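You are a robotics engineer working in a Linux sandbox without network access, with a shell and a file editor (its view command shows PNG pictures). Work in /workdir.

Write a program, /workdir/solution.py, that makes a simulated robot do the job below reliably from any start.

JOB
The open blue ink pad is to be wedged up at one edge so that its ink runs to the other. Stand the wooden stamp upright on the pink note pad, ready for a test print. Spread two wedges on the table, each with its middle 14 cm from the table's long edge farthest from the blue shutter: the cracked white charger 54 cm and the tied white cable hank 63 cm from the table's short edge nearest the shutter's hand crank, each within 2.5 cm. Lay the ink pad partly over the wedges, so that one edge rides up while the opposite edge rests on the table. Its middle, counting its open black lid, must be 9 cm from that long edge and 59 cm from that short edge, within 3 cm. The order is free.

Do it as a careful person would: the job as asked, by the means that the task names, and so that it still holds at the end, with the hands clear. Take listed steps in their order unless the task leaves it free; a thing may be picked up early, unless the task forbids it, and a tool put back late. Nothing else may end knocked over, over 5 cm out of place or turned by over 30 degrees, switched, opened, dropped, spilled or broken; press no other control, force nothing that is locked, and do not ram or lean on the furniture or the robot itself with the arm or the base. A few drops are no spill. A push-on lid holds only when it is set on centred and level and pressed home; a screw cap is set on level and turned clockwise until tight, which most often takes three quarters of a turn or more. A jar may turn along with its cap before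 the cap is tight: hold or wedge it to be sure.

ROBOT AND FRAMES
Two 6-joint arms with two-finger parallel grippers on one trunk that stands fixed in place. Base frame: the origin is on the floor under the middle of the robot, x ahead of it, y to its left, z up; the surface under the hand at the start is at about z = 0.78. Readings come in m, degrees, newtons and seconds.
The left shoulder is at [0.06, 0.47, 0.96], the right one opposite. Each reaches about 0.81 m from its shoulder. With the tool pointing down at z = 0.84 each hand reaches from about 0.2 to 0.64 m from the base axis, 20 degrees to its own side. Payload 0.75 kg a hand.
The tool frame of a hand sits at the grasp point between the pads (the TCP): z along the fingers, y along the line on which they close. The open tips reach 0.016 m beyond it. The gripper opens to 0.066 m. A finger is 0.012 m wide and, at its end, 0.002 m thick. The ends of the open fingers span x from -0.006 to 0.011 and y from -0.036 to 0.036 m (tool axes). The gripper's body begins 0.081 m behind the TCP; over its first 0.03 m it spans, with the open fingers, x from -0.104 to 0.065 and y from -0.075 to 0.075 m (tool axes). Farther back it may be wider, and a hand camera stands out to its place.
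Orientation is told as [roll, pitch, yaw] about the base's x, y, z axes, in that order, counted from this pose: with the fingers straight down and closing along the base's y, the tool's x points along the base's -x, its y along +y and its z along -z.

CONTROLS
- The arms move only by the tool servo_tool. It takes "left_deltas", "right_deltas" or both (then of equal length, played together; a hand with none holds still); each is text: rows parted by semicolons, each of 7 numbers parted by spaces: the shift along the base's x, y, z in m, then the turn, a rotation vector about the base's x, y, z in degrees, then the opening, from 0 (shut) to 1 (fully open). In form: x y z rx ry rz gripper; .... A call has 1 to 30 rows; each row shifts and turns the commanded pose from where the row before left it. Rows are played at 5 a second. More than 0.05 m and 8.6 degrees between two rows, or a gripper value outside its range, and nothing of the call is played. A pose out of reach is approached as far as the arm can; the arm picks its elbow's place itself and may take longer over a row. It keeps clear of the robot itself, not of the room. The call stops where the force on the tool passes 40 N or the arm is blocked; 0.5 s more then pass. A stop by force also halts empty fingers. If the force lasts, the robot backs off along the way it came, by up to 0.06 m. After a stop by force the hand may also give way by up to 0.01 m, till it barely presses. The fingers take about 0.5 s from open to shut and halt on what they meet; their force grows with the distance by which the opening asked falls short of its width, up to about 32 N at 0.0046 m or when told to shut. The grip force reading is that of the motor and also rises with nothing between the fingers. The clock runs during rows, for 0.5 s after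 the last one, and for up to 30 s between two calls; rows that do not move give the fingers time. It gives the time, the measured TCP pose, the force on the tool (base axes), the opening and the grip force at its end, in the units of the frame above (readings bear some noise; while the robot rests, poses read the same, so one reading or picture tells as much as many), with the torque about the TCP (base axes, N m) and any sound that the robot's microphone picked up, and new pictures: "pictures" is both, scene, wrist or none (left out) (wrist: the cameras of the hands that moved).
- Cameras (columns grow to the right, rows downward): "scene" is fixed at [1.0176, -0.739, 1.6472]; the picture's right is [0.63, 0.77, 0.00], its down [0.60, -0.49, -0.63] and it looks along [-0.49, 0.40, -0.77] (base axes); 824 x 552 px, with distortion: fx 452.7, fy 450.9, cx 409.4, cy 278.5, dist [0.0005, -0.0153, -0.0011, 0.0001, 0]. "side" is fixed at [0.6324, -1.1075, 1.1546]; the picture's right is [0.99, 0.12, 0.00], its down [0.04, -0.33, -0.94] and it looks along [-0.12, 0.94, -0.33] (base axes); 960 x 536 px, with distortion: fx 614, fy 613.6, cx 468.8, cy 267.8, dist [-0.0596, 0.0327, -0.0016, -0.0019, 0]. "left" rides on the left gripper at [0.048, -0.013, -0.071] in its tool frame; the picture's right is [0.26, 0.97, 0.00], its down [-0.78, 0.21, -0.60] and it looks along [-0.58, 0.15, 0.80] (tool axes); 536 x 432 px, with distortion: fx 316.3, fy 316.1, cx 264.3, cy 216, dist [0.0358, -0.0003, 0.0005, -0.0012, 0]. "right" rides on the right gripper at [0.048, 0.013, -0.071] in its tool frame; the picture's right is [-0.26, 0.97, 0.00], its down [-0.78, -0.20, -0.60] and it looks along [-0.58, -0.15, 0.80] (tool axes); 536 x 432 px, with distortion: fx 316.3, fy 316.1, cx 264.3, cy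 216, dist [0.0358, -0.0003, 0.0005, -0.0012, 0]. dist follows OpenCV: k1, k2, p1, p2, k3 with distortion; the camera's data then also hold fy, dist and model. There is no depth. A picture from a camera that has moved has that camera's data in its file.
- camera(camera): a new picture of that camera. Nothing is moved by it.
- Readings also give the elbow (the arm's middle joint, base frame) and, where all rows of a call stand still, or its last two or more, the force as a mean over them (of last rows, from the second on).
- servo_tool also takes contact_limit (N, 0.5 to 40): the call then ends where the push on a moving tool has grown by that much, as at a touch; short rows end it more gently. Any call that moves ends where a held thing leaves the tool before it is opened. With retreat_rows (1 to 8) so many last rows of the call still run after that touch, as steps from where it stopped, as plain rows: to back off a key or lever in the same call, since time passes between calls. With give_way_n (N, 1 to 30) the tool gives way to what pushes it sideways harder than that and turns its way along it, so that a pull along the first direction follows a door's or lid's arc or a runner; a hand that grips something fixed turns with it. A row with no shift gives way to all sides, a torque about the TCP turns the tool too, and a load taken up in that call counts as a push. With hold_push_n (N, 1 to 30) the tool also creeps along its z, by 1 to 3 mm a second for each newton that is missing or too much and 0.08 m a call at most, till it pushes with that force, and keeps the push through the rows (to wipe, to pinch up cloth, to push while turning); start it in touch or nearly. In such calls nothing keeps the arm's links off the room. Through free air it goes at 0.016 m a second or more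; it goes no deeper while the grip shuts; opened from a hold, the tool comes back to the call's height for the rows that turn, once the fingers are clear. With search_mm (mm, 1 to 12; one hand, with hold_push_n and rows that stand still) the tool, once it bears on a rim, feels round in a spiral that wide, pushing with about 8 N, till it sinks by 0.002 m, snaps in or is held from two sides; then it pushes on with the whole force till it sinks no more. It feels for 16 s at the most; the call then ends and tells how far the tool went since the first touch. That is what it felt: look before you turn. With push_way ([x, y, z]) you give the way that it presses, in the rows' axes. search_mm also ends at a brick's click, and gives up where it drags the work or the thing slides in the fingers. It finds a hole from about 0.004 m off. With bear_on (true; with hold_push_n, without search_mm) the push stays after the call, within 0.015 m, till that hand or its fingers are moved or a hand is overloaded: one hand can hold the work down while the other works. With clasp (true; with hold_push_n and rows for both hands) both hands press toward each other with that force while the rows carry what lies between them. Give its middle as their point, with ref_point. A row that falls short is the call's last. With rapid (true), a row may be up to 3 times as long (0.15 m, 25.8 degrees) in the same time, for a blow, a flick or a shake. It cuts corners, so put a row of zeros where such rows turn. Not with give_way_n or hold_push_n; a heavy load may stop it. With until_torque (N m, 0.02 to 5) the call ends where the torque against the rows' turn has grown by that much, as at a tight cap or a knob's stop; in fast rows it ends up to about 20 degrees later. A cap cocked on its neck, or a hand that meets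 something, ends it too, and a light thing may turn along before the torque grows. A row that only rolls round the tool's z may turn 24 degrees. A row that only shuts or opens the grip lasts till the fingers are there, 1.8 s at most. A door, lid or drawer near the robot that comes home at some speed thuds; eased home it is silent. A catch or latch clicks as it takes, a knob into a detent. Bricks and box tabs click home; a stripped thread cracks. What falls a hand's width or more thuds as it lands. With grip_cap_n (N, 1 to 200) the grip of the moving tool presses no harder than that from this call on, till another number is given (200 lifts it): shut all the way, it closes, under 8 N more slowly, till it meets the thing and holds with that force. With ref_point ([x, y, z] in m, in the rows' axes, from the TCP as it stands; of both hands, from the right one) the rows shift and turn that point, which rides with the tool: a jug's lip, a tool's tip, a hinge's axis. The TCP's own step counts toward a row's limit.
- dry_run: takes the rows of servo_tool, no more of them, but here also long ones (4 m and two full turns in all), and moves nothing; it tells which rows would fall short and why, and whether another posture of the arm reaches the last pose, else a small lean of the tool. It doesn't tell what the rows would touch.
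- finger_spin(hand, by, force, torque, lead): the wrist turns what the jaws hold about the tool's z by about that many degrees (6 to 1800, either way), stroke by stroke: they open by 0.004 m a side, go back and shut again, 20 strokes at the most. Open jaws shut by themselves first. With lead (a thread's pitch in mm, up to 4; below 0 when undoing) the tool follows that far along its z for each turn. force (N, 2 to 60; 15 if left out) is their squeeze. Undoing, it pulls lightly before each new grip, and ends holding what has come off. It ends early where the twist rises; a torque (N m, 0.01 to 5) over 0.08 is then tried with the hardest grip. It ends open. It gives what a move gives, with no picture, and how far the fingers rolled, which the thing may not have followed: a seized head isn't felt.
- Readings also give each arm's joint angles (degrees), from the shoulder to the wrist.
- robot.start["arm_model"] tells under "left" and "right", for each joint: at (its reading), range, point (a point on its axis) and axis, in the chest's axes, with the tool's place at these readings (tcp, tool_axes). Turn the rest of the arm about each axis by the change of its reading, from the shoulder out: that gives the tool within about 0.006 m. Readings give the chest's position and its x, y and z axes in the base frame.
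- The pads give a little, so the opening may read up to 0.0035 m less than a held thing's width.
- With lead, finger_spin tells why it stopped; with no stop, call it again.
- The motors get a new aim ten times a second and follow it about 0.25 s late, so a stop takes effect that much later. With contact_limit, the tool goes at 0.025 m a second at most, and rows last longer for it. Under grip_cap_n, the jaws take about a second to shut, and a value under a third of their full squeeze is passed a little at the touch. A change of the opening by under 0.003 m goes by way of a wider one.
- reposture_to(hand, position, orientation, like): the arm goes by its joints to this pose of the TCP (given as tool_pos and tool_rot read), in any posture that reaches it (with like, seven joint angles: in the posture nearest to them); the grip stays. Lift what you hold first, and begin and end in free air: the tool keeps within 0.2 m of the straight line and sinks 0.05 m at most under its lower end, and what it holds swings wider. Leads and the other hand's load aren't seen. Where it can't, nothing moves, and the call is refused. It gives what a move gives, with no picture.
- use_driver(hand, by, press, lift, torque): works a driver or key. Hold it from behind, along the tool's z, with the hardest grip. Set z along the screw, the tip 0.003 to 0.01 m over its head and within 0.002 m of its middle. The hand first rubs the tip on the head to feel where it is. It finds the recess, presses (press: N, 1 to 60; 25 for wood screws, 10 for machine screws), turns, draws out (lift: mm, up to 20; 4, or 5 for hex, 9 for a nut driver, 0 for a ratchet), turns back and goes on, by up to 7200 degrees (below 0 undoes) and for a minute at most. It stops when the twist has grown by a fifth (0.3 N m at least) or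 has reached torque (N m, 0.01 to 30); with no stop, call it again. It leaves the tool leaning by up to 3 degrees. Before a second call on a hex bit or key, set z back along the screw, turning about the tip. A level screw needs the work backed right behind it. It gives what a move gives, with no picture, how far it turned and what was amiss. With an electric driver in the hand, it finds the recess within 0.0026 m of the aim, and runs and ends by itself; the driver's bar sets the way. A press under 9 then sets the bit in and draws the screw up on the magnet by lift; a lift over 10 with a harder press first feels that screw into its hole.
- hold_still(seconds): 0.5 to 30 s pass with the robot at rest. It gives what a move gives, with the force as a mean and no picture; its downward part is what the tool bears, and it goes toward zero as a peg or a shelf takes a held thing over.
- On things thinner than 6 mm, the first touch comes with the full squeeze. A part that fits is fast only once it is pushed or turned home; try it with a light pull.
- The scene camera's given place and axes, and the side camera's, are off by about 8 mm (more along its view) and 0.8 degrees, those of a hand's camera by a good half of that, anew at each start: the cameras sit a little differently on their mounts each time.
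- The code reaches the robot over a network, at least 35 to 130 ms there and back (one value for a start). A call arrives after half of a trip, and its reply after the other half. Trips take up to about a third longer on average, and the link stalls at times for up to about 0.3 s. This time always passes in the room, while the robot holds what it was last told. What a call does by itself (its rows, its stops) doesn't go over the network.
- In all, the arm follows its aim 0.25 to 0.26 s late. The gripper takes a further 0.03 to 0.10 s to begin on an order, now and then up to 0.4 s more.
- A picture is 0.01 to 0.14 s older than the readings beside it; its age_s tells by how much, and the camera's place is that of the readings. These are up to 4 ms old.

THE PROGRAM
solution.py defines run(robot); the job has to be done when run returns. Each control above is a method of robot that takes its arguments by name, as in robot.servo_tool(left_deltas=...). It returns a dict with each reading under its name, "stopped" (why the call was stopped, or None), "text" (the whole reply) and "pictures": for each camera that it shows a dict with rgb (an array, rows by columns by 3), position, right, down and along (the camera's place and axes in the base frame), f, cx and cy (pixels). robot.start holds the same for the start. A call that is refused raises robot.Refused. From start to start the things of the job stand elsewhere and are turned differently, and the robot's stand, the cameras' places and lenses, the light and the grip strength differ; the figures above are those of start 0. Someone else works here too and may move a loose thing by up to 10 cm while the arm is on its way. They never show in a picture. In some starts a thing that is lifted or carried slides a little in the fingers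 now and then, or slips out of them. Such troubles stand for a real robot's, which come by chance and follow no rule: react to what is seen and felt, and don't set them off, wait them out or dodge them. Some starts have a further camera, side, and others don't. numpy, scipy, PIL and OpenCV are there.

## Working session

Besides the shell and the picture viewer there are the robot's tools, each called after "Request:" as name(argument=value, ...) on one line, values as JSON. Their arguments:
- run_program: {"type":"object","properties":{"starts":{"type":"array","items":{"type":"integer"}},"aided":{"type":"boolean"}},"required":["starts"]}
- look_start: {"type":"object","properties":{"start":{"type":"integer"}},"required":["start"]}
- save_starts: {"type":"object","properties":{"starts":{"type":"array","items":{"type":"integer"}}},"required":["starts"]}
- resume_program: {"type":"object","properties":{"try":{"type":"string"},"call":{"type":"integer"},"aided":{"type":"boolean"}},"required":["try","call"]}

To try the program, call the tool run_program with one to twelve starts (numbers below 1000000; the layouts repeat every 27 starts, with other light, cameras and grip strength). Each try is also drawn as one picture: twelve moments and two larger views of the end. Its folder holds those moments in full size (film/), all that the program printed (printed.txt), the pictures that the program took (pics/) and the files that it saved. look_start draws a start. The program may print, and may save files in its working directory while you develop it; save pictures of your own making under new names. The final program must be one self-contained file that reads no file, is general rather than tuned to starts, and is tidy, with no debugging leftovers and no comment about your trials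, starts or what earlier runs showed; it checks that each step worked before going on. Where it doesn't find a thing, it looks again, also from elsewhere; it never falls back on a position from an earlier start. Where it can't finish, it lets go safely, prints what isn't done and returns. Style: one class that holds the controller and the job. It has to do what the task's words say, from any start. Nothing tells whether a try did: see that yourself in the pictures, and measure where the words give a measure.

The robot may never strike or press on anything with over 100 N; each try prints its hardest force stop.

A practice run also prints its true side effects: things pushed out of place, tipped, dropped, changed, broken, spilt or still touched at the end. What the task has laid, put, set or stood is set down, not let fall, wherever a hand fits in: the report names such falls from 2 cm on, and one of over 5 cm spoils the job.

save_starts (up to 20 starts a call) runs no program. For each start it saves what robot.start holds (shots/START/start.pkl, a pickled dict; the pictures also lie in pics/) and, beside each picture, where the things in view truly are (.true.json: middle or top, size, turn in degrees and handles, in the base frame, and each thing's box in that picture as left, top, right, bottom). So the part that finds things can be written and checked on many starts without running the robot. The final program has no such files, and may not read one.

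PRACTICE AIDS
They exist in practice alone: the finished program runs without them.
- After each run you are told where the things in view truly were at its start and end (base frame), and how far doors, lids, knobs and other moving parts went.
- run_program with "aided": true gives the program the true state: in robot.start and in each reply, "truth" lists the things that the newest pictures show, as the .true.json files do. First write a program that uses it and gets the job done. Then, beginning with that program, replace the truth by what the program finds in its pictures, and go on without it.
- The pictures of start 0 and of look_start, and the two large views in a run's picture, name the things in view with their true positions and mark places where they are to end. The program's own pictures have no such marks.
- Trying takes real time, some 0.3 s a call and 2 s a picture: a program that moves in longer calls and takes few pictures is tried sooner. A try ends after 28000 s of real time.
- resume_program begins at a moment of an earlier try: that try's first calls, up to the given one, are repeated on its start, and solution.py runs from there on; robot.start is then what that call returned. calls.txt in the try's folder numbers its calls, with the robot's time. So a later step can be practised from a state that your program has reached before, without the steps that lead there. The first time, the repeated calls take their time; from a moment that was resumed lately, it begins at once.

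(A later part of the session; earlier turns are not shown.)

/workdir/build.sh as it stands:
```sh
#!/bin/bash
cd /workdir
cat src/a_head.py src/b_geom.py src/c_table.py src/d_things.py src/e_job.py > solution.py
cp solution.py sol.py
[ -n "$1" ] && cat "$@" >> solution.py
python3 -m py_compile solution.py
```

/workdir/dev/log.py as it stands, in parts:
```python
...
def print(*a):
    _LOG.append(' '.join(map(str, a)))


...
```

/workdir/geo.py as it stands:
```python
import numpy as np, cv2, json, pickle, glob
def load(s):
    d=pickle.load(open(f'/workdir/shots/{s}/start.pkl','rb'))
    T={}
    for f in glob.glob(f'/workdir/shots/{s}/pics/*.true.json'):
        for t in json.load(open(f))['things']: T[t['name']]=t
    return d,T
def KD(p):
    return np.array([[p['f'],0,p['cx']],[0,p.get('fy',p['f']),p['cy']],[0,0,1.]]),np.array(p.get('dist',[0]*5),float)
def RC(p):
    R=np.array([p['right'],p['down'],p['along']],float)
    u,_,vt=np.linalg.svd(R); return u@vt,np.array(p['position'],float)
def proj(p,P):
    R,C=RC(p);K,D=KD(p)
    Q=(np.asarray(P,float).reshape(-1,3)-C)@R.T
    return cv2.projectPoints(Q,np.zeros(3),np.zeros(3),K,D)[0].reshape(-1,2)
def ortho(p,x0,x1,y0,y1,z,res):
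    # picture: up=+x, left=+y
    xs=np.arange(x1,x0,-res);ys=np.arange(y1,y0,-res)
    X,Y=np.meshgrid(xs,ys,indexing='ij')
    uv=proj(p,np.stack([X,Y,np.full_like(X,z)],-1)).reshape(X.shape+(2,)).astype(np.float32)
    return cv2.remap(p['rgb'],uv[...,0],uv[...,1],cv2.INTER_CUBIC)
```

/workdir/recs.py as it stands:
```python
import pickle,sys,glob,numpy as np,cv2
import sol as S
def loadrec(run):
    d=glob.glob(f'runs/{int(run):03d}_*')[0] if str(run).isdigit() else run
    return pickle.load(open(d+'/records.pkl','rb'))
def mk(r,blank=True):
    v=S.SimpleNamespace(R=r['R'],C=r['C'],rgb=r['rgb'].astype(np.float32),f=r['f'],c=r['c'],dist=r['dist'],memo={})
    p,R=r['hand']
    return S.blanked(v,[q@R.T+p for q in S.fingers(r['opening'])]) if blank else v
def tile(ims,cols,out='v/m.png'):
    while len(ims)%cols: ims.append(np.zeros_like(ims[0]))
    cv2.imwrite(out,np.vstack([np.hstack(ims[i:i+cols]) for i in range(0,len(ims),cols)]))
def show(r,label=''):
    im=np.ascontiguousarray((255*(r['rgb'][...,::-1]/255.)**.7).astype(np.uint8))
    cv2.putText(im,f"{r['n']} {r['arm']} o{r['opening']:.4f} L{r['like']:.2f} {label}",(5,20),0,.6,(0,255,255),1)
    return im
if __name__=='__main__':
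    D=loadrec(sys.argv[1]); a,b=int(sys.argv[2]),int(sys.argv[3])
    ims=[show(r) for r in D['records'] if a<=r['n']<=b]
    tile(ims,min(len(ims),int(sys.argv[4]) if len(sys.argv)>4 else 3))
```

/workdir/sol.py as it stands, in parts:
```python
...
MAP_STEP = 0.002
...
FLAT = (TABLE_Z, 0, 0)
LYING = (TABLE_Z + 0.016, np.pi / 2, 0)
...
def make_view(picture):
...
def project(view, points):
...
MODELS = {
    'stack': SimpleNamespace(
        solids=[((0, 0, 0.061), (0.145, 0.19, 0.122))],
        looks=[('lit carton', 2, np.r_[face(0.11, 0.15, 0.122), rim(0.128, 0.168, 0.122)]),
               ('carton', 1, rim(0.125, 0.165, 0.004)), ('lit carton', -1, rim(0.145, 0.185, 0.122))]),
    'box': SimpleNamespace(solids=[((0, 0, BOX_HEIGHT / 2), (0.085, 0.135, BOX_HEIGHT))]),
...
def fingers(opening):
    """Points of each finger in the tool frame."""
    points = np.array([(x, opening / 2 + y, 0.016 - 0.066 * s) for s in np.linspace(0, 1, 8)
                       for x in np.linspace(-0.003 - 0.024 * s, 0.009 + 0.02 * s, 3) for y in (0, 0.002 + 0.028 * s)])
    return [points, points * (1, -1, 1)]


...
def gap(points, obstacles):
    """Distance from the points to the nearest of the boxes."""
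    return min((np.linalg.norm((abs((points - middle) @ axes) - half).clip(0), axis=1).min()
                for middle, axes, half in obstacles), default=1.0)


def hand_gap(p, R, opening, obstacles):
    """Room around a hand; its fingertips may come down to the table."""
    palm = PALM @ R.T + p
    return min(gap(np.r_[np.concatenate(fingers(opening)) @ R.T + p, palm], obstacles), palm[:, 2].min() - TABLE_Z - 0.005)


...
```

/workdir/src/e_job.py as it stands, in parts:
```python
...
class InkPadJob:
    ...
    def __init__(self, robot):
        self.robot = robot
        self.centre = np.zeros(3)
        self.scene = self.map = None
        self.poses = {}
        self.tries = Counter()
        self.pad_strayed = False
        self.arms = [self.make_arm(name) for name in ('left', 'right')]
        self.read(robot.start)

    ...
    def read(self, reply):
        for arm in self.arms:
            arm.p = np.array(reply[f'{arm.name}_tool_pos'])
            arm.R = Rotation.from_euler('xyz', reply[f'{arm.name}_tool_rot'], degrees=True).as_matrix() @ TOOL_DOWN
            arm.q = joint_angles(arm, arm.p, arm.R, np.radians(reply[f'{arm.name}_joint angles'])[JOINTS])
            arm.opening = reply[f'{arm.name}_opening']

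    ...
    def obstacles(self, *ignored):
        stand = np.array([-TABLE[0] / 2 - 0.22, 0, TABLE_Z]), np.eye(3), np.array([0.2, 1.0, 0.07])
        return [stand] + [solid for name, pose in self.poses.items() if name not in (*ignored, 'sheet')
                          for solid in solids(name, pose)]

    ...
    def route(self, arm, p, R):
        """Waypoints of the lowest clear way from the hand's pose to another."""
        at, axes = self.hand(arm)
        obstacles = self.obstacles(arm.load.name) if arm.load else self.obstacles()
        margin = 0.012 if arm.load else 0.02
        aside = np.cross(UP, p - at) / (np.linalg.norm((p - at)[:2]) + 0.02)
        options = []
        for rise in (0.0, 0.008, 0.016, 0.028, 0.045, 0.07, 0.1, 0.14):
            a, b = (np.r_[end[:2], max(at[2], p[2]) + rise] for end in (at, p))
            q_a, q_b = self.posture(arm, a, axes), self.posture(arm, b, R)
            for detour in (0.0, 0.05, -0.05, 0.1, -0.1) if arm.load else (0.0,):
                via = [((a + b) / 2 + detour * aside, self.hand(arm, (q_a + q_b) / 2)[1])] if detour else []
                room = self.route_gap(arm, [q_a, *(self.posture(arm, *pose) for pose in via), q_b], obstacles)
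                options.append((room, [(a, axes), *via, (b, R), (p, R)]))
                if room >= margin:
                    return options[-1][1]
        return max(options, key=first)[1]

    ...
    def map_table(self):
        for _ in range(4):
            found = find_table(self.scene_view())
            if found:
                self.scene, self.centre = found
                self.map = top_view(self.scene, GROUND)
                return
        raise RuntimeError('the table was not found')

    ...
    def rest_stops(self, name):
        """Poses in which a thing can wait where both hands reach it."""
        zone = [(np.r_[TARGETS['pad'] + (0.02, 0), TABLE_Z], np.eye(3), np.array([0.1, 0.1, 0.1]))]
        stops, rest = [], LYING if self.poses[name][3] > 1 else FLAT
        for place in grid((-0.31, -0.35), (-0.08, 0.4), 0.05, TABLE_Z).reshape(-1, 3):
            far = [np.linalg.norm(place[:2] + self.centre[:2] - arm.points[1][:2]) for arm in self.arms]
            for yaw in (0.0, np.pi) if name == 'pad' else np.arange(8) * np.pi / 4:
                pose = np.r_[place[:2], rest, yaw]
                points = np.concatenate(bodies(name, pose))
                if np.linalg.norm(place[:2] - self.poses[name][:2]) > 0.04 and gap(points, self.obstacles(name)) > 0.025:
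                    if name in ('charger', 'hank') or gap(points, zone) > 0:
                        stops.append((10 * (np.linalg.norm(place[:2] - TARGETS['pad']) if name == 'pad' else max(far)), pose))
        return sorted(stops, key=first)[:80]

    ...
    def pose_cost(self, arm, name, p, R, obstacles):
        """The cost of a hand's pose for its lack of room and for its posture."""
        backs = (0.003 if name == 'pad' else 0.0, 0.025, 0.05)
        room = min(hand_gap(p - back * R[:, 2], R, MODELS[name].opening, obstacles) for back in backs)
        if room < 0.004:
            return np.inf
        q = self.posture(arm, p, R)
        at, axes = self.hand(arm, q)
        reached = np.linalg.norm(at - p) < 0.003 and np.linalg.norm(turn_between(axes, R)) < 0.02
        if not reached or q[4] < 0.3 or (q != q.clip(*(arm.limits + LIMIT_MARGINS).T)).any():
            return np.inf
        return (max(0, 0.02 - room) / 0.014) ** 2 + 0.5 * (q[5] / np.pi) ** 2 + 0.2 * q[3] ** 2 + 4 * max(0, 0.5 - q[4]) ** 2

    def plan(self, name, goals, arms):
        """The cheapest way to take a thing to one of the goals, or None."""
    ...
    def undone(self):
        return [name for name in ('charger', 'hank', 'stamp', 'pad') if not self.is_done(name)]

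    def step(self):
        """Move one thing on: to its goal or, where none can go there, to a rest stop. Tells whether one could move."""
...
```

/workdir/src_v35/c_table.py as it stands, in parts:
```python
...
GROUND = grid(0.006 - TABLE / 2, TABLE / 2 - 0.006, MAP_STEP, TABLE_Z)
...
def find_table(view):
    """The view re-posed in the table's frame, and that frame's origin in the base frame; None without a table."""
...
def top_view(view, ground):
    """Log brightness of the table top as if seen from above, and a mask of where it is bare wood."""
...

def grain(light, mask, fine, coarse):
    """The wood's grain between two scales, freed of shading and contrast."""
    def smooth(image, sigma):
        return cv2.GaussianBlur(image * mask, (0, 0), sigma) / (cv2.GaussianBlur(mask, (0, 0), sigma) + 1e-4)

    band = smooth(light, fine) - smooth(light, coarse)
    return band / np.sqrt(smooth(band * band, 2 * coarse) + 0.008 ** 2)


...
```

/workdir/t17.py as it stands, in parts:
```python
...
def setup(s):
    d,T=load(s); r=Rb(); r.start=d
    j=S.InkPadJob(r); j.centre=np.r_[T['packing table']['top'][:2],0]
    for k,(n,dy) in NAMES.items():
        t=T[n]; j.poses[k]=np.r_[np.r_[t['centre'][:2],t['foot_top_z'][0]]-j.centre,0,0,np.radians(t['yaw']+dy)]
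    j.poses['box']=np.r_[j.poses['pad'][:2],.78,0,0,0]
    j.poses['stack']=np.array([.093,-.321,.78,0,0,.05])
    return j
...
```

View /workdir/v/masks.png

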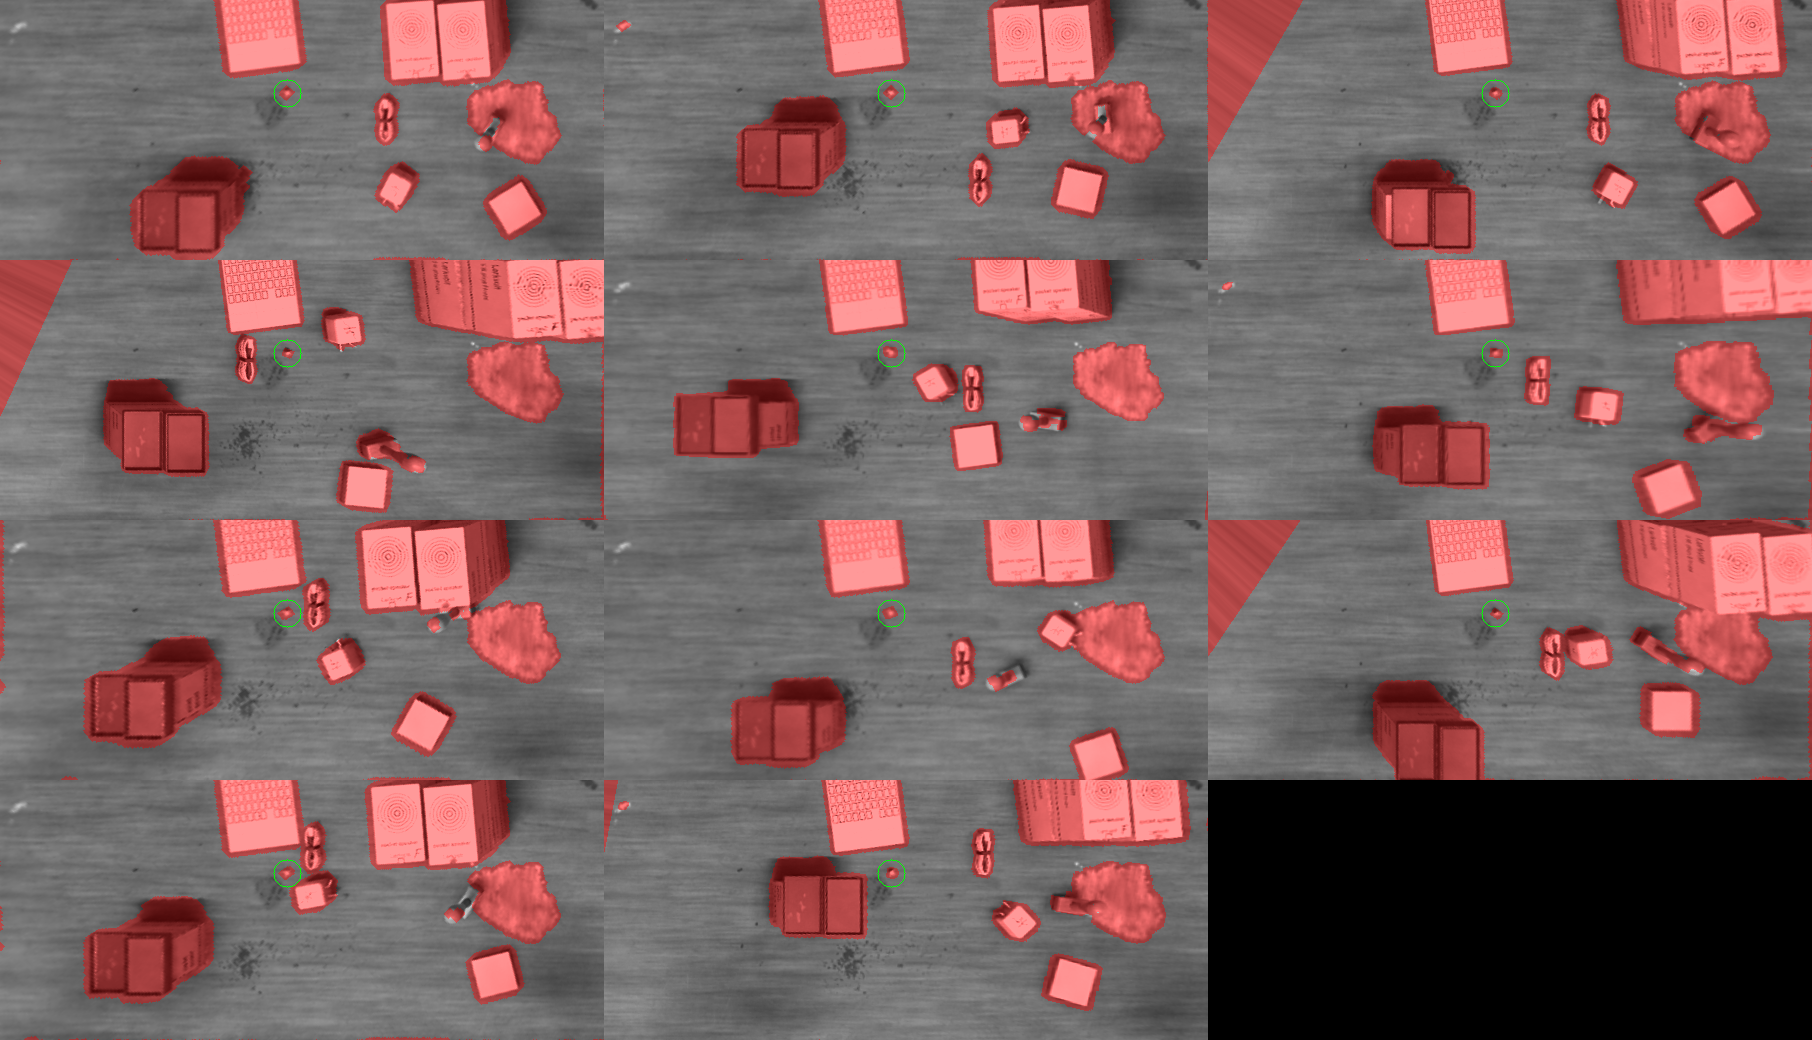

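```bash
cd /workdir && ls runs/036_start12/pics | grep scene; python3 - <<'EOF'
import cv2, glob, numpy as np
f=sorted(glob.glob('runs/036_start12/pics/*scene.png'))
ims=[cv2.resize(cv2.imread(x)[130:330,400:680],None,fx=2.2,fy=2.2,interpolation=cv2.INTER_CUBIC) for x in (f[0],f[-6],f[-5],f[-4],f[-3],f[-1])]
cv2.imwrite('v/label.png',(np.vstack([np.hstack(ims[:3]),np.hstack(ims[3:])])*1.6).clip(0,255).astype(np.uint8))
EOF
grep -o '"name": "curled stray label[^}]*}' shots/12/*/*scene*.true.json shots/12/*scene*.true.json 2>/dev/null | head; ls shots/12 shots/12/* | head -20
```

```text
000_scene.json
000_scene.png
004_scene.json
004_scene.png
005_scene.json
005_scene.png
034_scene.json
034_scene.png
066_scene.json
066_scene.png
094_scene.json
094_scene.png
112_scene.json
112_scene.png
121_scene.json
121_scene.png
139_scene.json
139_scene.png
177_scene.json
177_scene.png
207_scene.json
207_scene.png
237_scene.json
237_scene.png
238_scene.json
238_scene.png
shots/12/pics/000_scene.true.json:"name": "curled stray label", "centre": [0.588, 0.078, 0.78], "size": [0.012, 0.009, 0.0], "yaw": 115.0, "tilt": 0, "foot_top_z": [0.78, 0.78]}
shots/12/pics/000_scene.true.json:"name": "curled stray label end", "centre": [0.594, 0.081, 0.784], "moves": "turns", "axis": [-0.42, 0.91, 0.0], "pivot": [0.592, 0.08, 0.78], "now": -64.0, "shut_open": [0.0, 90.0]}
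shots/12/start.pkl

shots/12:
pics
start.pkl

shots/12/pics:
000_left.json
000_left.png
000_left.true.json
000_right.json
000_right.png
000_right.true.json
000_scene.json
000_scene.png
000_scene.true.json
000_side.json
000_side.png
000_side.true.json
```

View /workdir/v/label.png

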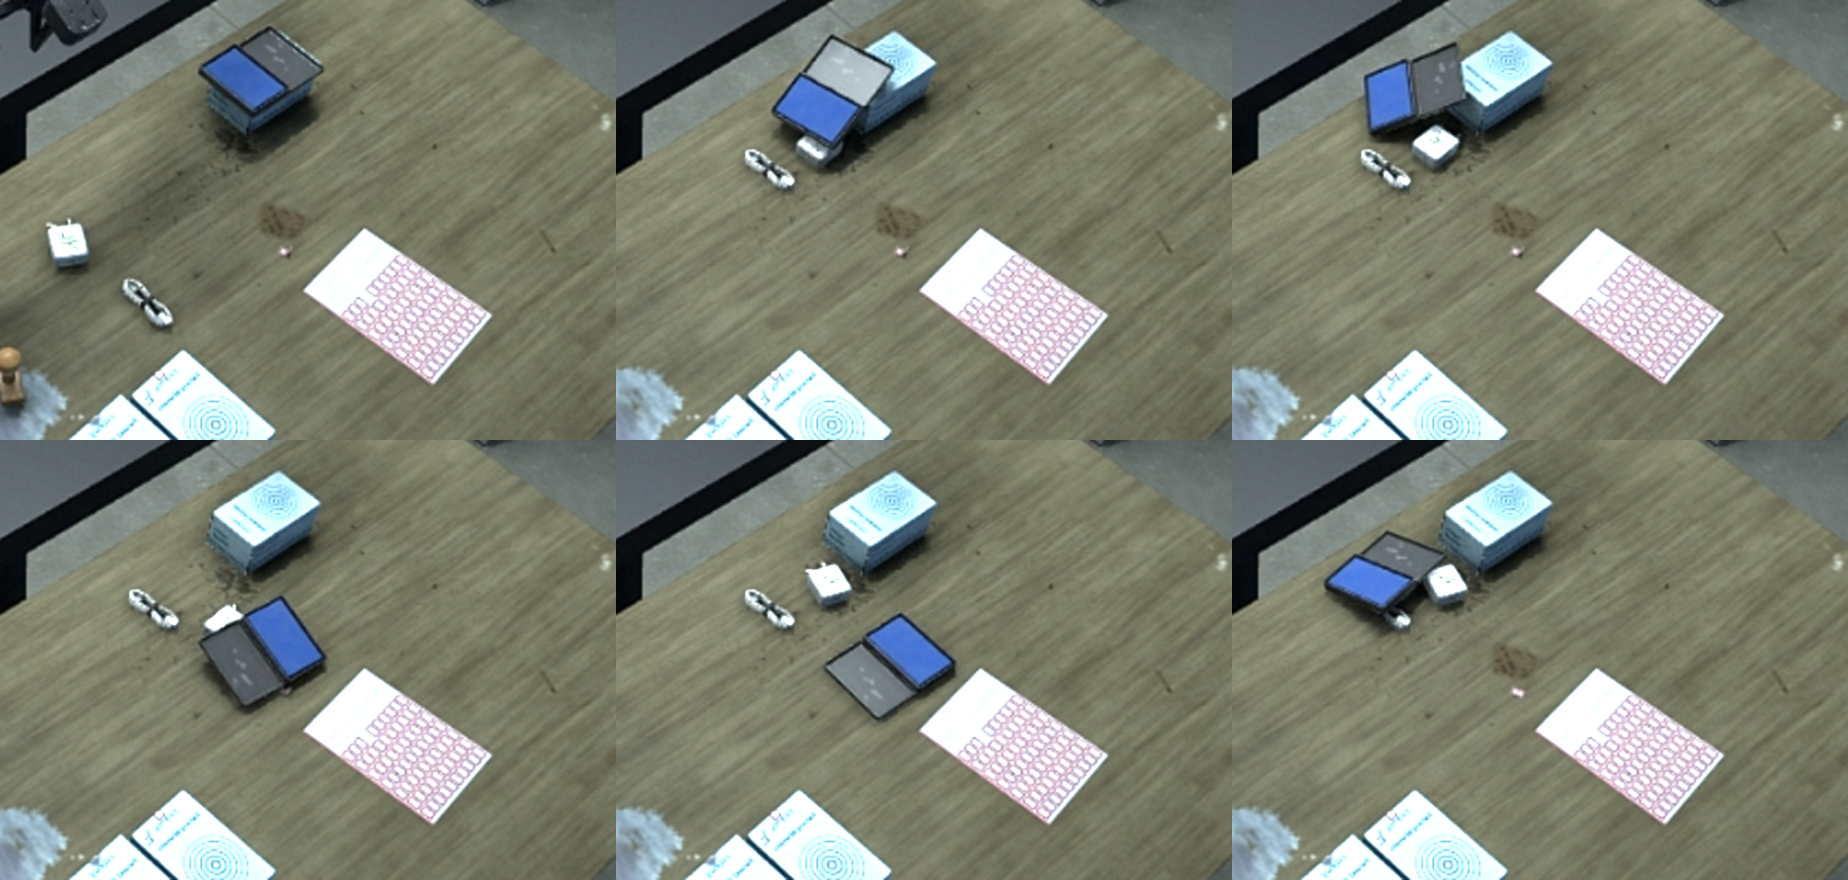

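```bash
cd /workdir && grep -H "Looking again" runs/0{16,17,18,19,20,21,22,28,29,30,31,32,33,34}*/printed.txt | cut -c1-170 | head -60; python3 - <<'EOF'
import recs, numpy as np, cv2, sol as S
from types import SimpleNamespace as NS
D=recs.loadrec('runs/036_start12'); ims=[]
for r in D['records']:
    if r['n'] in (101,121,130,129,140):
        v=NS(R=r['R'],C=r['C'],rgb=r['rgb'],f=r['f'],c=r['c'],dist=r['dist'],memo={})
        im=(r['rgb'][...,::-1]*1.6).clip(0,255).astype(np.uint8).copy()
        if r['load']:
            p,R=r['hand']
            for x in S.project(v,r['load']['points']@R.T+p): cv2.circle(im,tuple(int(a) for a in x),2,(0,255,0),-1)
        t=r['truth']; print(r['n'],t['ink pad']['centre'],t['ink pad']['tilt'],t['cracked wall charger']['centre'], r['load'] and (r['hand'][0]+r['hand'][1]@r['load']['p']+D['centre']))
        ims.append(im)
cv2.imwrite('v/hold.png',np.hstack(ims))
EOF
```

```text
runs/016_start3/printed.txt:Looking again, because the fingers missed the hank.
runs/016_start6/printed.txt:Looking again, because the hank has moved.
runs/016_start9/printed.txt:Looking again, because the charger has moved.
runs/017_start15/printed.txt:Looking again, because row 1 steps farther than a row can; nothing moved.
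runs/017_start15/printed.txt:Looking again, because the fingers missed the hank.
runs/017_start16/printed.txt:Looking again, because the charger has moved.
runs/017_start17/printed.txt:Looking again, because the stamp has moved.
runs/017_start19/printed.txt:Looking again, because the charger has moved.
runs/017_start20/printed.txt:Looking again, because the fingers missed the pad.
runs/017_start21/printed.txt:Looking again, because the hank is not where it was.
runs/017_start22/printed.txt:Looking again, because the right arm stopped: stopped in row 2 (right hand): the held thing left the tool; the commanded pose is now the meas
runs/017_start23/printed.txt:Looking again, because the hank is not where it was.
runs/018_start25/printed.txt:Looking again, because the fingers missed the hank.
runs/018_start5/printed.txt:Looking again, because it found no way there; nothing moved.
runs/018_start5/printed.txt:Looking again, because the hank has moved.
runs/019_start18/printed.txt:Looking again, because the right arm stopped: stopped in row 7 (right hand): the held thing left the tool; the commanded pose is now the meas
runs/019_start18/printed.txt:Looking again, because the right arm stopped: stopped in row 2 (right hand): the held thing left the tool; the commanded pose is now the meas
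runs/020_start1/printed.txt:Looking again, because the charger has moved.
runs/020_start18/printed.txt:Looking again, because the right arm stopped: stopped in row 11 (right hand): the held thing left the tool; the commanded pose is now the mea
runs/020_start18/printed.txt:Looking again, because the left arm stopped: stopped in row 3 (left hand): the force on the tool passed its limit at 40 N (the readings are f
runs/021_start1/printed.txt:Looking again, because the charger has moved.
runs/021_start1/printed.txt:Looking again, because the charger has moved.
runs/021_start1/printed.txt:Looking again, because the charger has moved.
runs/021_start1/printed.txt:Looking again, because forced drop.
runs/021_start1/printed.txt:Looking again, because forced drop.
runs/021_start1/printed.txt:Looking again, because the fingers missed the pad.
runs/021_start1/printed.txt:Looking again, because the fingers missed the pad.
runs/021_start1/printed.txt:Looking again, because the fingers missed the pad.
runs/021_start2/printed.txt:Looking again, because forced drop.
runs/021_start2/printed.txt:Looking again, because forced drop.
runs/021_start4/printed.txt:Looking again, because forced drop.
runs/021_start4/printed.txt:Looking again, because forced drop.
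runs/021_start7/printed.txt:Looking again, because the right arm has not followed.
runs/021_start7/printed.txt:Looking again, because the right arm has not followed.
runs/021_start7/printed.txt:Looking again, because the right arm has not followed.
runs/021_start7/printed.txt:Looking again, because the right arm has not followed.
runs/021_start7/printed.txt:Looking again, because the right arm has not followed.
runs/021_start7/printed.txt:Looking again, because the right arm has not followed.
runs/021_start7/printed.txt:Looking again, because the right arm has not followed.
runs/021_start7/printed.txt:Looking again, because the right arm has not followed.
runs/021_start7/printed.txt:Looking again, because the right arm has not followed.
runs/021_start7/printed.txt:Looking again, because the right arm has not followed.
runs/021_start7/printed.txt:Looking again, because the right arm has not followed.
runs/021_start7/printed.txt:Looking again, because the right arm has not followed.
runs/021_start7/printed.txt:Looking again, because the right arm has not followed.
runs/021_start8/printed.txt:Looking again, because forced drop.
runs/021_start8/printed.txt:Looking again, because forced drop.
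runs/022_start7/printed.txt:['[0 216s]   let go from 0.0658 F [-23.6, -9.5, 0.3]', 'Looking again, because the right arm has not followed.', 'Looking again, because the r
runs/029_start5/printed.txt:Looking again, because the charger has moved.
runs/029_start9/printed.txt:Looking again, because the charger is not where it was.
runs/030_start5/printed.txt:Looking again, because the left arm stopped: stopped in row 3 (left hand): the force on the tool passed its limit at 40 N (the readings are fr
runs/030_start5/printed.txt:Looking again, because the left arm stopped: stopped in row 3 (left hand): the force on the tool passed its limit at 40 N (the readings are fr
runs/032_start32/printed.txt:Looking again, because the charger has moved.
runs/032_start49/printed.txt:Looking again, because the fingers missed the hank.
runs/032_start50/printed.txt:Looking again, because the left arm stopped: stopped in row 7 (left hand): the force on the tool passed its limit at 40 N (the readings are f
runs/032_start51/printed.txt:Looking again, because the right arm stopped: stopped in row 3 (right hand): the force on the tool passed its limit at 40 N (the readings are
101 [0.358, 0.162, 0.841] 23 [0.396, 0.12, 0.793] None
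121 [0.314, 0.14, 0.824] 31 [0.396, 0.12, 0.793] None
130 [0.52, 0.102, 0.817] 4 [0.469, 0.095, 0.793] [0.51672648 0.10791881 0.81754535]
140 [0.532, 0.089, 0.804] 14 [0.47, 0.094, 0.793] None
```

View /workdir/v/hold.png

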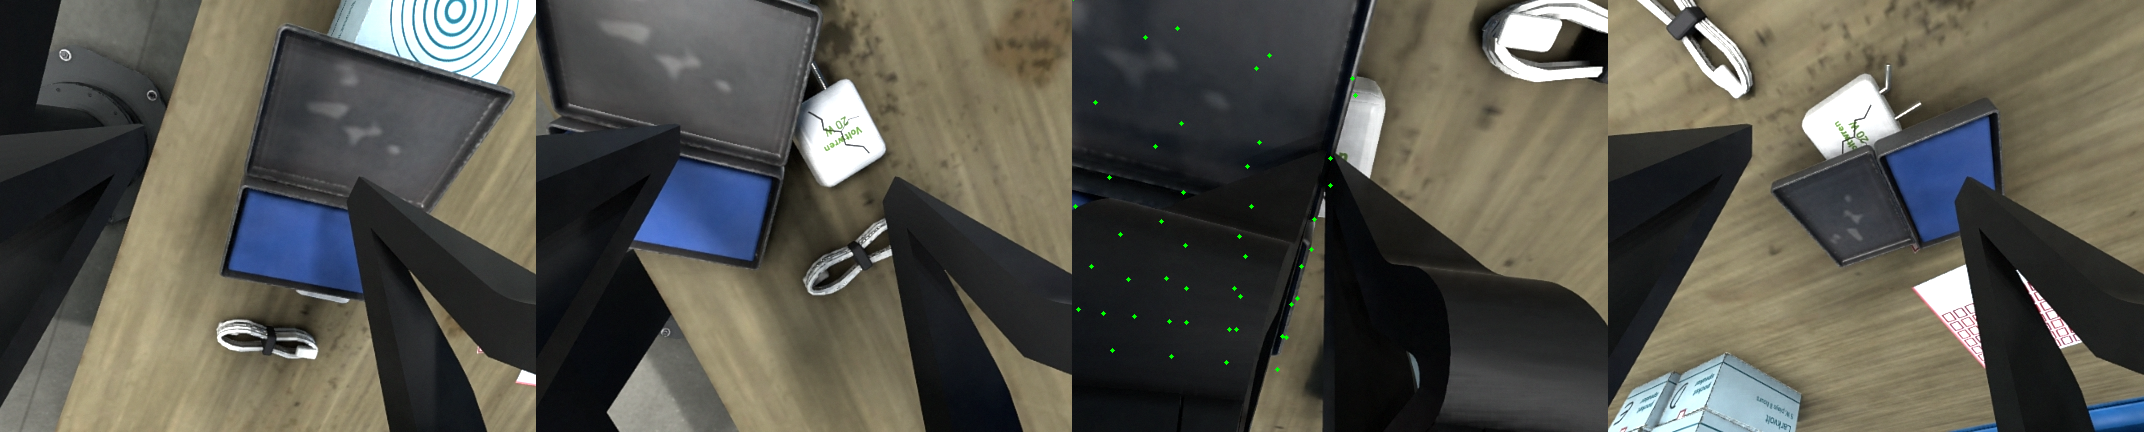

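```bash
cd /workdir && cat t17.py t34.py
```

```text
import numpy as np, pickle, time, sys
import sol as S
from geo import load
class Rb: pass
NAMES={'pad':('ink pad',0),'notes':('sticky notes',0),'stamp':('rubber stamp',0),'charger':('cracked wall charger',-90),'hank':('tied cable hank',90)}
def setup(s):
    d,T=load(s); r=Rb(); r.start=d
    j=S.InkPadJob(r); j.centre=np.r_[T['packing table']['top'][:2],0]
    for k,(n,dy) in NAMES.items():
        t=T[n]; j.poses[k]=np.r_[np.r_[t['centre'][:2],t['foot_top_z'][0]]-j.centre,0,0,np.radians(t['yaw']+dy)]
    j.poses['box']=np.r_[j.poses['pad'][:2],.78,0,0,0]
    j.poses['stack']=np.array([.093,-.321,.78,0,0,.05])
    return j
if __name__=='__main__':
  for s in (range(int(sys.argv[1]),int(sys.argv[2])) if len(sys.argv)==3 else map(int,sys.argv[1].split(','))):
    j=setup(s); t=time.time(); log=[]
    def transfer(plan,goals):
        p,R,st=plan.pick; a=plan.arm; sk=st[5]-j.poses[plan.name][5]
        ch=S.axes_of(plan.goal)@S.axes_of(st).T
        p2,R2=ch@(p-st[:3])+plan.goal[:3],ch@R
        q=np.degrees(j.posture(a,p,R)); q2=np.degrees(j.posture(a,p2,R2))
        log.append(f"{plan.name[:3]}{'*' if goals!=j.goals else ''} {a.name[0]} c{plan.cost:.1f} lean{np.degrees(np.arccos(-R[2,2])):.0f} roll{np.degrees(np.arcsin(R[2,1])):.0f} sk{np.degrees(sk):.0f} J3 {q[2]:.0f}/{q2[2]:.0f}")
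        j.poses[plan.name]=plan.goal
    j.transfer=transfer
    for k in range(8):
        if not j.undone() or not j.step(): break
    print(s,' | '.join(log),j.undone(),round(time.time()-t,1),flush=True)
import numpy as np,sys,pickle,sol as S
from t17 import setup
from multiprocessing import Pool
def cases(per=40):
    rng=np.random.default_rng(1); out=[]
    for s in range(27):
        j=setup(s)
        for name in ('charger','hank','stamp'):
            n=0
            while n<per:
                a,d=rng.uniform(0,2*np.pi),rng.uniform(.05,.1)
                pose=j.poses[name]+(d*np.cos(a),d*np.sin(a),0,0,0,rng.uniform(-.3,.3))
                if S.gap(np.concatenate(S.bodies(name,pose)),j.obstacles(name))<.015 or (abs(pose[:2])>S.TABLE/2-.04).any(): continue
                n+=1; out.append((s,name,pose,min(np.linalg.norm(pose[:2]+j.centre[:2]-arm.points[1][:2]) for arm in j.arms)))
    return out
def one(c):
    s,name,pose,far=c
    j=setup(s); j.poses[name]=pose; log=[]
    def transfer(plan,goals):
        log.append((plan.name,goals==j.goals,round(float(plan.cost),1),round(float(np.degrees(np.arccos(-plan.pick[1][2,2])))),round(float(np.degrees(j.posture(plan.arm,*plan.pick[:2])[2])))))
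        j.poses[plan.name]=plan.goal
    j.transfer=transfer
    if hasattr(j,"drag"):
        def fetch(plan):
            log.append((plan.name,"drag",round(float(np.degrees(np.arccos(-plan.way[0][1][2,2])))),np.degrees(j.posture(plan.arm,*plan.way[0])).round().tolist())); j.poses[plan.name]=j.poses[plan.name]+np.r_[plan.pull,0,0,0]
        j.drag=fetch
    for k in range(10):
        if not j.undone() or not j.step(): break
    return j.undone(),log
if __name__=='__main__':
    C=cases()
    for name in ('charger','hank','stamp'):
        f=np.array([c[3] for c in C if c[1]==name]); print(name,{t:round(float((f>t).mean()),4) for t in (.68,.7,.72,.74,.76,.78,.8)},f.max().round(3))
    lo=float(sys.argv[1]); hi=float(sys.argv[2]); every=int(sys.argv[3])
    F=sorted([c for c in C if lo<c[3]<hi],key=lambda c:c[3])[::every]
    with Pool(2) as P: R=P.map(one,F)
    print(len(F),'failed',sum(bool(u) for u,_ in R))
    for c,(u,log) in zip(F,R):
        if u or len(sys.argv)>4: print(c[0],c[1],'%.3f'%c[3],'yaw %.0f'%np.degrees(c[2][5]),u,[l for l in log if l[0]==c[1]])
```

```bash
cd /workdir && python3 - <<'EOF'
p='src/e_job.py'; s=open(p).read()
def rep(a,b):
    global s
    assert s.count(a)==1,a
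    s=s.replace(a,b)
rep("        self.poses = {}\n","        self.poses, self.scraps = {}, []\n")
rep("""                self.map = top_view(self.scene, GROUND)
""","""                self.map = top_view(self.scene, GROUND)
                self.scraps = find_scraps(self.map[1])
""")
rep("        margin = 0.012 if arm.load else 0.02\n","        margin = 0.012 if arm.load and not self.pad_strayed else 0.02\n")
rep("""        stops, rest = [], LYING if self.poses[name][3] > 1 else FLAT
""","""        stops, rest, obstacles = [], LYING if self.poses[name][3] > 1 else FLAT, self.obstacles(name) + self.scraps
""")
rep("gap(points, self.obstacles(name)) > 0.025:","gap(points, obstacles) > 0.025:")
rep("""        return (max(0, 0.02 - room) / 0.014) ** 2 + 0.5 * (q[5] / np.pi) ** 2 + 0.2 * q[3] ** 2 + 4 * max(0, 0.5 - q[4]) ** 2
""","""        sweep = np.concatenate([finger for opening in np.linspace(model.width, model.opening, 3)
                                for finger in fingers(opening)]) @ R.T + p
        cramped = (max(0, 0.02 - room) / 0.014) ** 2 + 4 * max(0, 1 - gap(sweep, self.scraps) / 0.008)
        return cramped + 0.5 * (q[5] / np.pi) ** 2 + 0.2 * q[3] ** 2 + 4 * max(0, 0.5 - q[4]) ** 2
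""")
rep("""        backs = (0.003 if name == 'pad' else 0.0, 0.025, 0.05)
        room = min(hand_gap(p - back * R[:, 2], R, MODELS[name].opening, obstacles) for back in backs)
""","""        model, backs = MODELS[name], (0.003 if name == 'pad' else 0.0, 0.025, 0.05)
        room = min(hand_gap(p - back * R[:, 2], R, model.opening, obstacles) for back in backs)
""")
open(p,'w').write(s)
p='src/c_table.py'; s=open(p).read()
rep('''def grain(light, mask, fine, coarse):''','''def find_scraps(bare):
    """Boxes around the small things, such as stray labels, that lie on the bare wood."""
    _, _, stats, middles = cv2.connectedComponentsWithStats((bare == 0).astype(np.uint8))
    return [(GROUND[0, 0] + MAP_STEP * np.array([i, j, 0]), np.eye(3), np.full(3, 0.008))
            for j, i in middles[stats[:, cv2.CC_STAT_AREA] * MAP_STEP ** 2 < 0.03 ** 2]]


def grain(light, mask, fine, coarse):''')
open(p,'w').write(s)
EOF
./build.sh && cat > t40.py <<'EOF'
import numpy as np, sol as S, sys
from geo import load
from t17 import setup
from multiprocessing import Pool
def one(s):
    d,T=load(s); v,c=S.find_table(S.make_view(d['pictures']['scene']))
    sc=S.find_scraps(S.top_view(v,S.GROUND)[1]); P=np.array([x[0][:2] for x in sc]).reshape(-1,2)
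    e=np.linalg.norm(P-(-0.04,0.029),axis=1)
    out=f"{s} n{len(sc)} label err {1000*e.min() if len(e) else -1:.0f} near-side others {[np.round(1000*p).astype(int).tolist() for p,x in zip(P,e) if p[0]<0.05 and x>0.01 and abs(p[1])<.5]}"
    if s>=27: return out
    true=[(np.array([-0.04,0.029,.78]),np.eye(3),np.array([.007,.007,.007]))]
    for scraps in ([],sc):
        j=setup(s); j.scraps=scraps; log=[]
        def transfer(plan,goals):
            p,R,_=plan.pick; m=S.MODELS[plan.name]
            g=S.gap(np.concatenate([f for o in np.linspace(m.width,m.opening,5) for f in S.fingers(o)])@R.T+p,true)
            if g<.02: log.append(f"{plan.name} gap {1000*g:.0f} c{plan.cost:.1f}")
            j.poses[plan.name]=plan.goal
        j.transfer=transfer
        for k in range(8):
            if not j.undone() or not j.step(): break
        out+=f" | {log} {j.undone() or ''}"
    return out
with Pool(2) as P: print('\n'.join(P.map(one,range(40))))
EOF
time python3 t40.py
```

```text
0 n64 label err 2 near-side others [[-374, -495], [-374, -490], [-374, -461], [-374, -456], [-374, -438], [-374, -432], [-374, -422], [-374, -397], [-374, -386], [-374, -370], [-374, -350], [-374, -330], [-374, -324], [-374, -317], [-374, -311], [-374, -303], [-374, -293], [-374, -286], [-374, -103], [-374, -96], [-374, -90], [-374, -83], [-374, -62], [-374, -54], [-374, -31], [-374, -18], [-374, 6], [-374, 22], [-374, 30], [-374, 36], [-374, 44], [-374, 52], [-374, 61], [-374, 82], [-374, 99], [-374, 132], [-374, 140], [-374, 180], [-374, 385], [-374, 394], [-374, 404], [-373, 422], [-374, 461], [-374, 469], [-119, -249]] | []  | [] 
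1 n24 label err 2 near-side others [[-374, 111], [-374, 124], [-374, 141], [-374, 156], [-374, 171], [-374, 182], [-374, 189], [-374, 198], [-374, 216], [-374, 237]] | []  | [] 
2 n9 label err 3 near-side others [[-374, -397]] | []  | [] 
3 n14 label err 2 near-side others [[-372, -489], [-374, 186], [-374, 198], [-374, 208], [-374, 220], [-374, 235], [-374, 245], [-374, 255]] | []  | [] 
4 n13 label err 1 near-side others [[-374, -476], [-374, -413], [-374, -406], [-374, -319], [-373, -188], [-374, 164], [-374, 292]] | []  | [] 
5 n9 label err 2 near-side others [[-373, -313], [-374, -4]] | []  | [] 
6 n14 label err 1 near-side others [[-374, -458], [-374, -354], [-374, -326], [-373, -286], [-373, -263], [-374, -249], [-374, -242], [-373, -169], [-374, 226], [-374, 345], [-166, -208]] | []  | [] 
7 n45 label err 3 near-side others [[-371, -445], [-374, 82], [-374, 88], [-374, 92], [-374, 100], [-374, 104], [-374, 110], [-374, 116], [-374, 120], [-374, 124], [-374, 130], [-374, 136], [-374, 140], [-374, 144], [-374, 152], [-374, 164], [-374, 174], [-374, 178], [-374, 182], [-374, 186], [-374, 194], [-374, 202], [-374, 212], [-374, 216], [-374, 220], [-374, 224], [-374, 242], [-374, 288], [-374, 312]] | []  | [] 
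8 n20 label err 3 near-side others [[-374, -490], [-374, -377], [-374, 162], [-374, 172], [-374, 182], [-374, 192], [-374, 198], [-374, 206], [-374, 219], [-374, 239], [-374, 252], [-374, 261], [-374, 271], [-374, 279], [-374, 287], [-374, 297], [-374, 308], [-374, 319]] | []  | [] 
9 n5 label err 2 near-side others [[-374, -434], [-374, -172], [-372, 458]] | []  | [] 
10 n25 label err 2 near-side others [[-372, -120], [-374, 66], [-374, 73], [-374, 80], [-374, 89], [-374, 98], [-374, 113], [-374, 132], [-374, 149], [-374, 160], [-374, 167], [-374, 176], [-374, 181], [-374, 187], [-374, 197], [-374, 202]] | []  | [] 
11 n7 label err 2 near-side others [[-374, -494], [-374, -220], [-373, -144], [-201, -162], [-170, -183]] | []  | [] 
12 n27 label err 1 near-side others [[-374, -490], [-374, -485], [-374, -480], [-374, -294], [-373, -217]] | []  | [] 
13 n16 label err 3 near-side others [[-374, -405], [-374, -392], [-374, -358], [-374, -332]] | []  | [] 
14 n63 label err 2 near-side others [[-374, -369], [-374, -364], [-374, -315], [-372, -188], [-374, -46], [-371, 8], [-374, 52], [-374, 81], [-374, 86], [-367, 143], [-374, 472]] | []  | [] 
15 n6 label err 4 near-side others [[-374, -300]] | []  | [] 
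16 n8 label err 3 near-side others [[-374, 14], [-373, 85], [-374, 156]] | []  | [] 
17 n8 label err 2 near-side others [[-372, -207]] | []  | [] 
18 n17 label err 4 near-side others [[-374, -278], [-374, 122], [-374, 150], [-374, 164], [-374, 178], [-374, 186], [-374, 194], [-374, 200], [-374, 204], [-374, 220], [-374, 238]] | []  | [] 
19 n12 label err 1 near-side others [[-374, -476], [-373, -303], [-374, -94], [-374, -68], [-374, -24], [-374, 207]] | []  | [] 
20 n15 label err 3 near-side others [[-374, 220], [-374, 264], [-374, 282]] | []  | [] 
21 n44 label err 2 near-side others [[-374, -482], [-373, -358], [-373, -248], [-374, -120], [-373, -106], [-373, -88], [-374, -72], [-374, -65], [-374, -60], [-170, -363]] | []  | [] 
22 n50 label err 2 near-side others [[-374, -457], [-374, -449], [-374, -442], [-374, -420], [-374, -412], [-374, -406], [-374, -256], [-374, -236], [-374, -205], [-374, -186], [-374, 114], [-374, 161], [-374, 179], [-374, 190], [-374, 198], [-374, 205], [-374, 225], [-374, 246], [-374, 256], [-374, 264], [-374, 268], [-374, 274], [-374, 280], [-374, 292], [-374, 308], [-374, 320], [-374, 330], [-374, 336], [-374, 348], [-374, 360], [-374, 366], [-374, 374]] | []  | [] 
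23 n15 label err 3 near-side others [[-374, 14], [-374, 103], [-374, 157], [-374, 172], [-374, 184], [-374, 199], [-374, 205], [-374, 217], [-374, 232], [-374, 244], [-374, 250]] | []  | [] 
24 n6 label err 3 near-side others [[-374, -412], [-373, -157], [-141, -305]] | []  | [] 
25 n30 label err 2 near-side others [[-373, -499], [-374, 279], [-374, 285], [-374, 292], [-374, 298], [-374, 316], [-374, 321], [-374, 328], [-198, -360]] | []  | [] 
26 n9 label err 2 near-side others [[-373, -269], [-373, 356], [-372, 385], [-83, -195]] | []  | [] 
27 n25 label err 0 near-side others [[-374, -316], [-372, -200], [-374, -109], [-374, 89], [-374, 354], [-104, -257]]
28 n14 label err 4 near-side others [[-374, 146], [-374, 164], [-374, 180], [-374, 194], [-374, 211], [-374, 237], [-374, 256], [-374, 267], [-374, 276]]
29 n23 label err 1 near-side others [[-374, -428], [-374, -422], [-374, -398], [-374, -374], [-374, -370], [-374, -366], [-374, -362], [-374, -358], [-374, -354], [-374, -342], [-374, -332], [-374, -326], [-373, -250], [-47, -331]]
30 n24 label err 2 near-side others [[-374, 37], [-374, 44], [-374, 53], [-374, 63], [-374, 68], [-374, 77], [-374, 87], [-374, 92], [-374, 103], [-374, 112], [-374, 126], [-374, 138], [-374, 148], [-374, 160], [-374, 166], [-374, 175], [-374, 183], [-374, 199], [-374, 206], [-374, 218], [-374, 224]]
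31 n7 label err 2 near-side others [[-374, -270], [-373, -156]]
32 n11 label err 1 near-side others [[-203, 115]]
33 n39 label err 1 near-side others [[-374, -480], [-374, -474], [-374, -468], [-374, -464], [-374, -460], [-374, -329], [-374, -277], [-374, -229], [-374, 52], [-103, -227]]
34 n6 label err 2 near-side others [[-373, -163]]
35 n4 label err 1 near-side others [[-373, 451]]
36 n22 label err 3 near-side others []
37 n9 label err 1 near-side others [[-374, -70], [-374, -60], [-374, -32], [-372, 8]]
38 n22 label err 0 near-side others [[-374, -381], [-374, 462], [-200, -154]]
39 n45 label err 2 near-side others [[-374, -338], [-374, -334], [-374, 62], [-374, 66], [-374, 70], [-374, 76], [-374, 82], [-374, 93], [-374, 104], [-374, 115], [-374, 132], [-374, 144], [-374, 155], [-374, 162], [-374, 172], [-374, 181], [-374, 188], [-374, 195], [-374, 200], [-374, 220], [-374, 234], [-374, 250], [-374, 254], [-374, 262], [-374, 270], [-374, 280], [-374, 290], [-374, 301]]
real	2m2.532s
user	3m43.474s
sys	0m1.710s
```

```bash
cd /workdir && python3 - <<'EOF'
p='src/c_table.py'; s=open(p).read()
a=s.index('    _, _, stats, middles = cv2.connectedComponentsWithStats'); b=s.index('def grain(')
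s=s[:a]+'''    _, _, stats, middles = cv2.connectedComponentsWithStats((bare == 0).astype(np.uint8))
    sizes = stats[:, [cv2.CC_STAT_WIDTH, cv2.CC_STAT_HEIGHT]] * MAP_STEP
    return [(GROUND[0, 0] + MAP_STEP * np.array([i, j, 0]), np.eye(3), np.full(3, 0.008))
            for j, i in middles[((sizes > 0.009) & (sizes < 0.04)).all(1)]]


'''+s[b:]
open(p,'w').write(s)
EOF
./build.sh; sed -i 's/if s>=27: return out/return out/' t40.py; python3 t40.py | cut -c1-150; awk 'length>120{print FILENAME":"FNR": "$0}' src/*.py
```

```text
0 n3 label err 2 near-side others [[-119, -249]]
1 n1 label err 2 near-side others []
2 n2 label err 3 near-side others []
3 n1 label err 2 near-side others []
4 n2 label err 1 near-side others []
5 n1 label err 2 near-side others []
6 n2 label err 1 near-side others [[-166, -208]]
7 n1 label err 3 near-side others []
8 n1 label err 3 near-side others []
9 n2 label err 2 near-side others []
10 n1 label err 2 near-side others []
11 n3 label err 2 near-side others [[-201, -162], [-170, -183]]
12 n1 label err 1 near-side others []
13 n2 label err 3 near-side others []
14 n2 label err 2 near-side others []
15 n1 label err 4 near-side others []
16 n1 label err 3 near-side others []
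17 n1 label err 2 near-side others []
18 n1 label err 4 near-side others []
19 n2 label err 1 near-side others []
20 n2 label err 3 near-side others []
21 n2 label err 2 near-side others [[-170, -363]]
22 n1 label err 2 near-side others []
23 n1 label err 3 near-side others []
24 n2 label err 3 near-side others [[-141, -305]]
25 n2 label err 2 near-side others [[-198, -360]]
26 n2 label err 2 near-side others [[-83, -195]]
27 n2 label err 0 near-side others [[-104, -257]]
28 n1 label err 4 near-side others []
29 n2 label err 1 near-side others [[-47, -331]]
30 n1 label err 2 near-side others []
31 n1 label err 2 near-side others []
32 n2 label err 1 near-side others [[-203, 115]]
33 n2 label err 1 near-side others [[-103, -227]]
34 n1 label err 2 near-side others []
35 n2 label err 1 near-side others []
36 n2 label err 3 near-side others []
37 n1 label err 1 near-side others []
38 n2 label err 0 near-side others [[-200, -154]]
39 n1 label err 2 near-side others []
src/b_geom.py:101:     bent = np.stack([x * k + 2 * p1 * x * y + p2 * (r2 + 2 * x * x), y * k + p1 * (r2 + 2 * y * y) + 2 * p2 * x * y], -1)
src/d_things.py:14:     return np.c_[x + length * np.r_[share, share, end, -end], y + width * np.r_[end, -end, share, share], np.full(32, z)]
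src/d_things.py:39:         lid_walls=[(0, (0.054, 0.02, 0.004), np.pi / 2), (0, (-0.054, 0.02, 0.004), np.pi / 2), (1, (0, 0.071, 0.004), 0)],
src/d_things.py:127:             total += abs(weight) * hidden * (1 - cv2.remap(colours(view)['any'], pixels, None, cv2.INTER_LINEAR).mean(1))
src/d_things.py:150:     poses = np.concatenate([np.c_[places - yawed(yaw) @ (middle * (1, 1, 0)), np.tile((*rest[1:], yaw), (len(places), 1))]
src/d_things.py:225:     return [(pose[:3] + axes_of(pose) @ middle, axes_of(pose), np.array(size) / 2) for middle, size in MODELS[name].solids]
src/d_things.py:236:                        block((-0.078, 0, -0.118), (0.056, 0.048, 0.044)), block((0, 0, -0.17), (0.07, 0.07, 0.13), 0.035)])
src/d_things.py:248:     return min(gap(np.r_[np.concatenate(fingers(opening)) @ R.T + p, palm], obstacles), palm[:, 2].min() - TABLE_Z - 0.005)
src/e_job.py:393:             return [(0.3 * np.sin(2 * angle) ** 2, self.poses['notes'] + (0, 0, NOTES_HEIGHT, 0, 0, angle)) for angle in angles]
src/e_job.py:418:                         stops.append((10 * (np.linalg.norm(place[:2] - TARGETS['pad']) if name == 'pad' else max(far)), pose))
```

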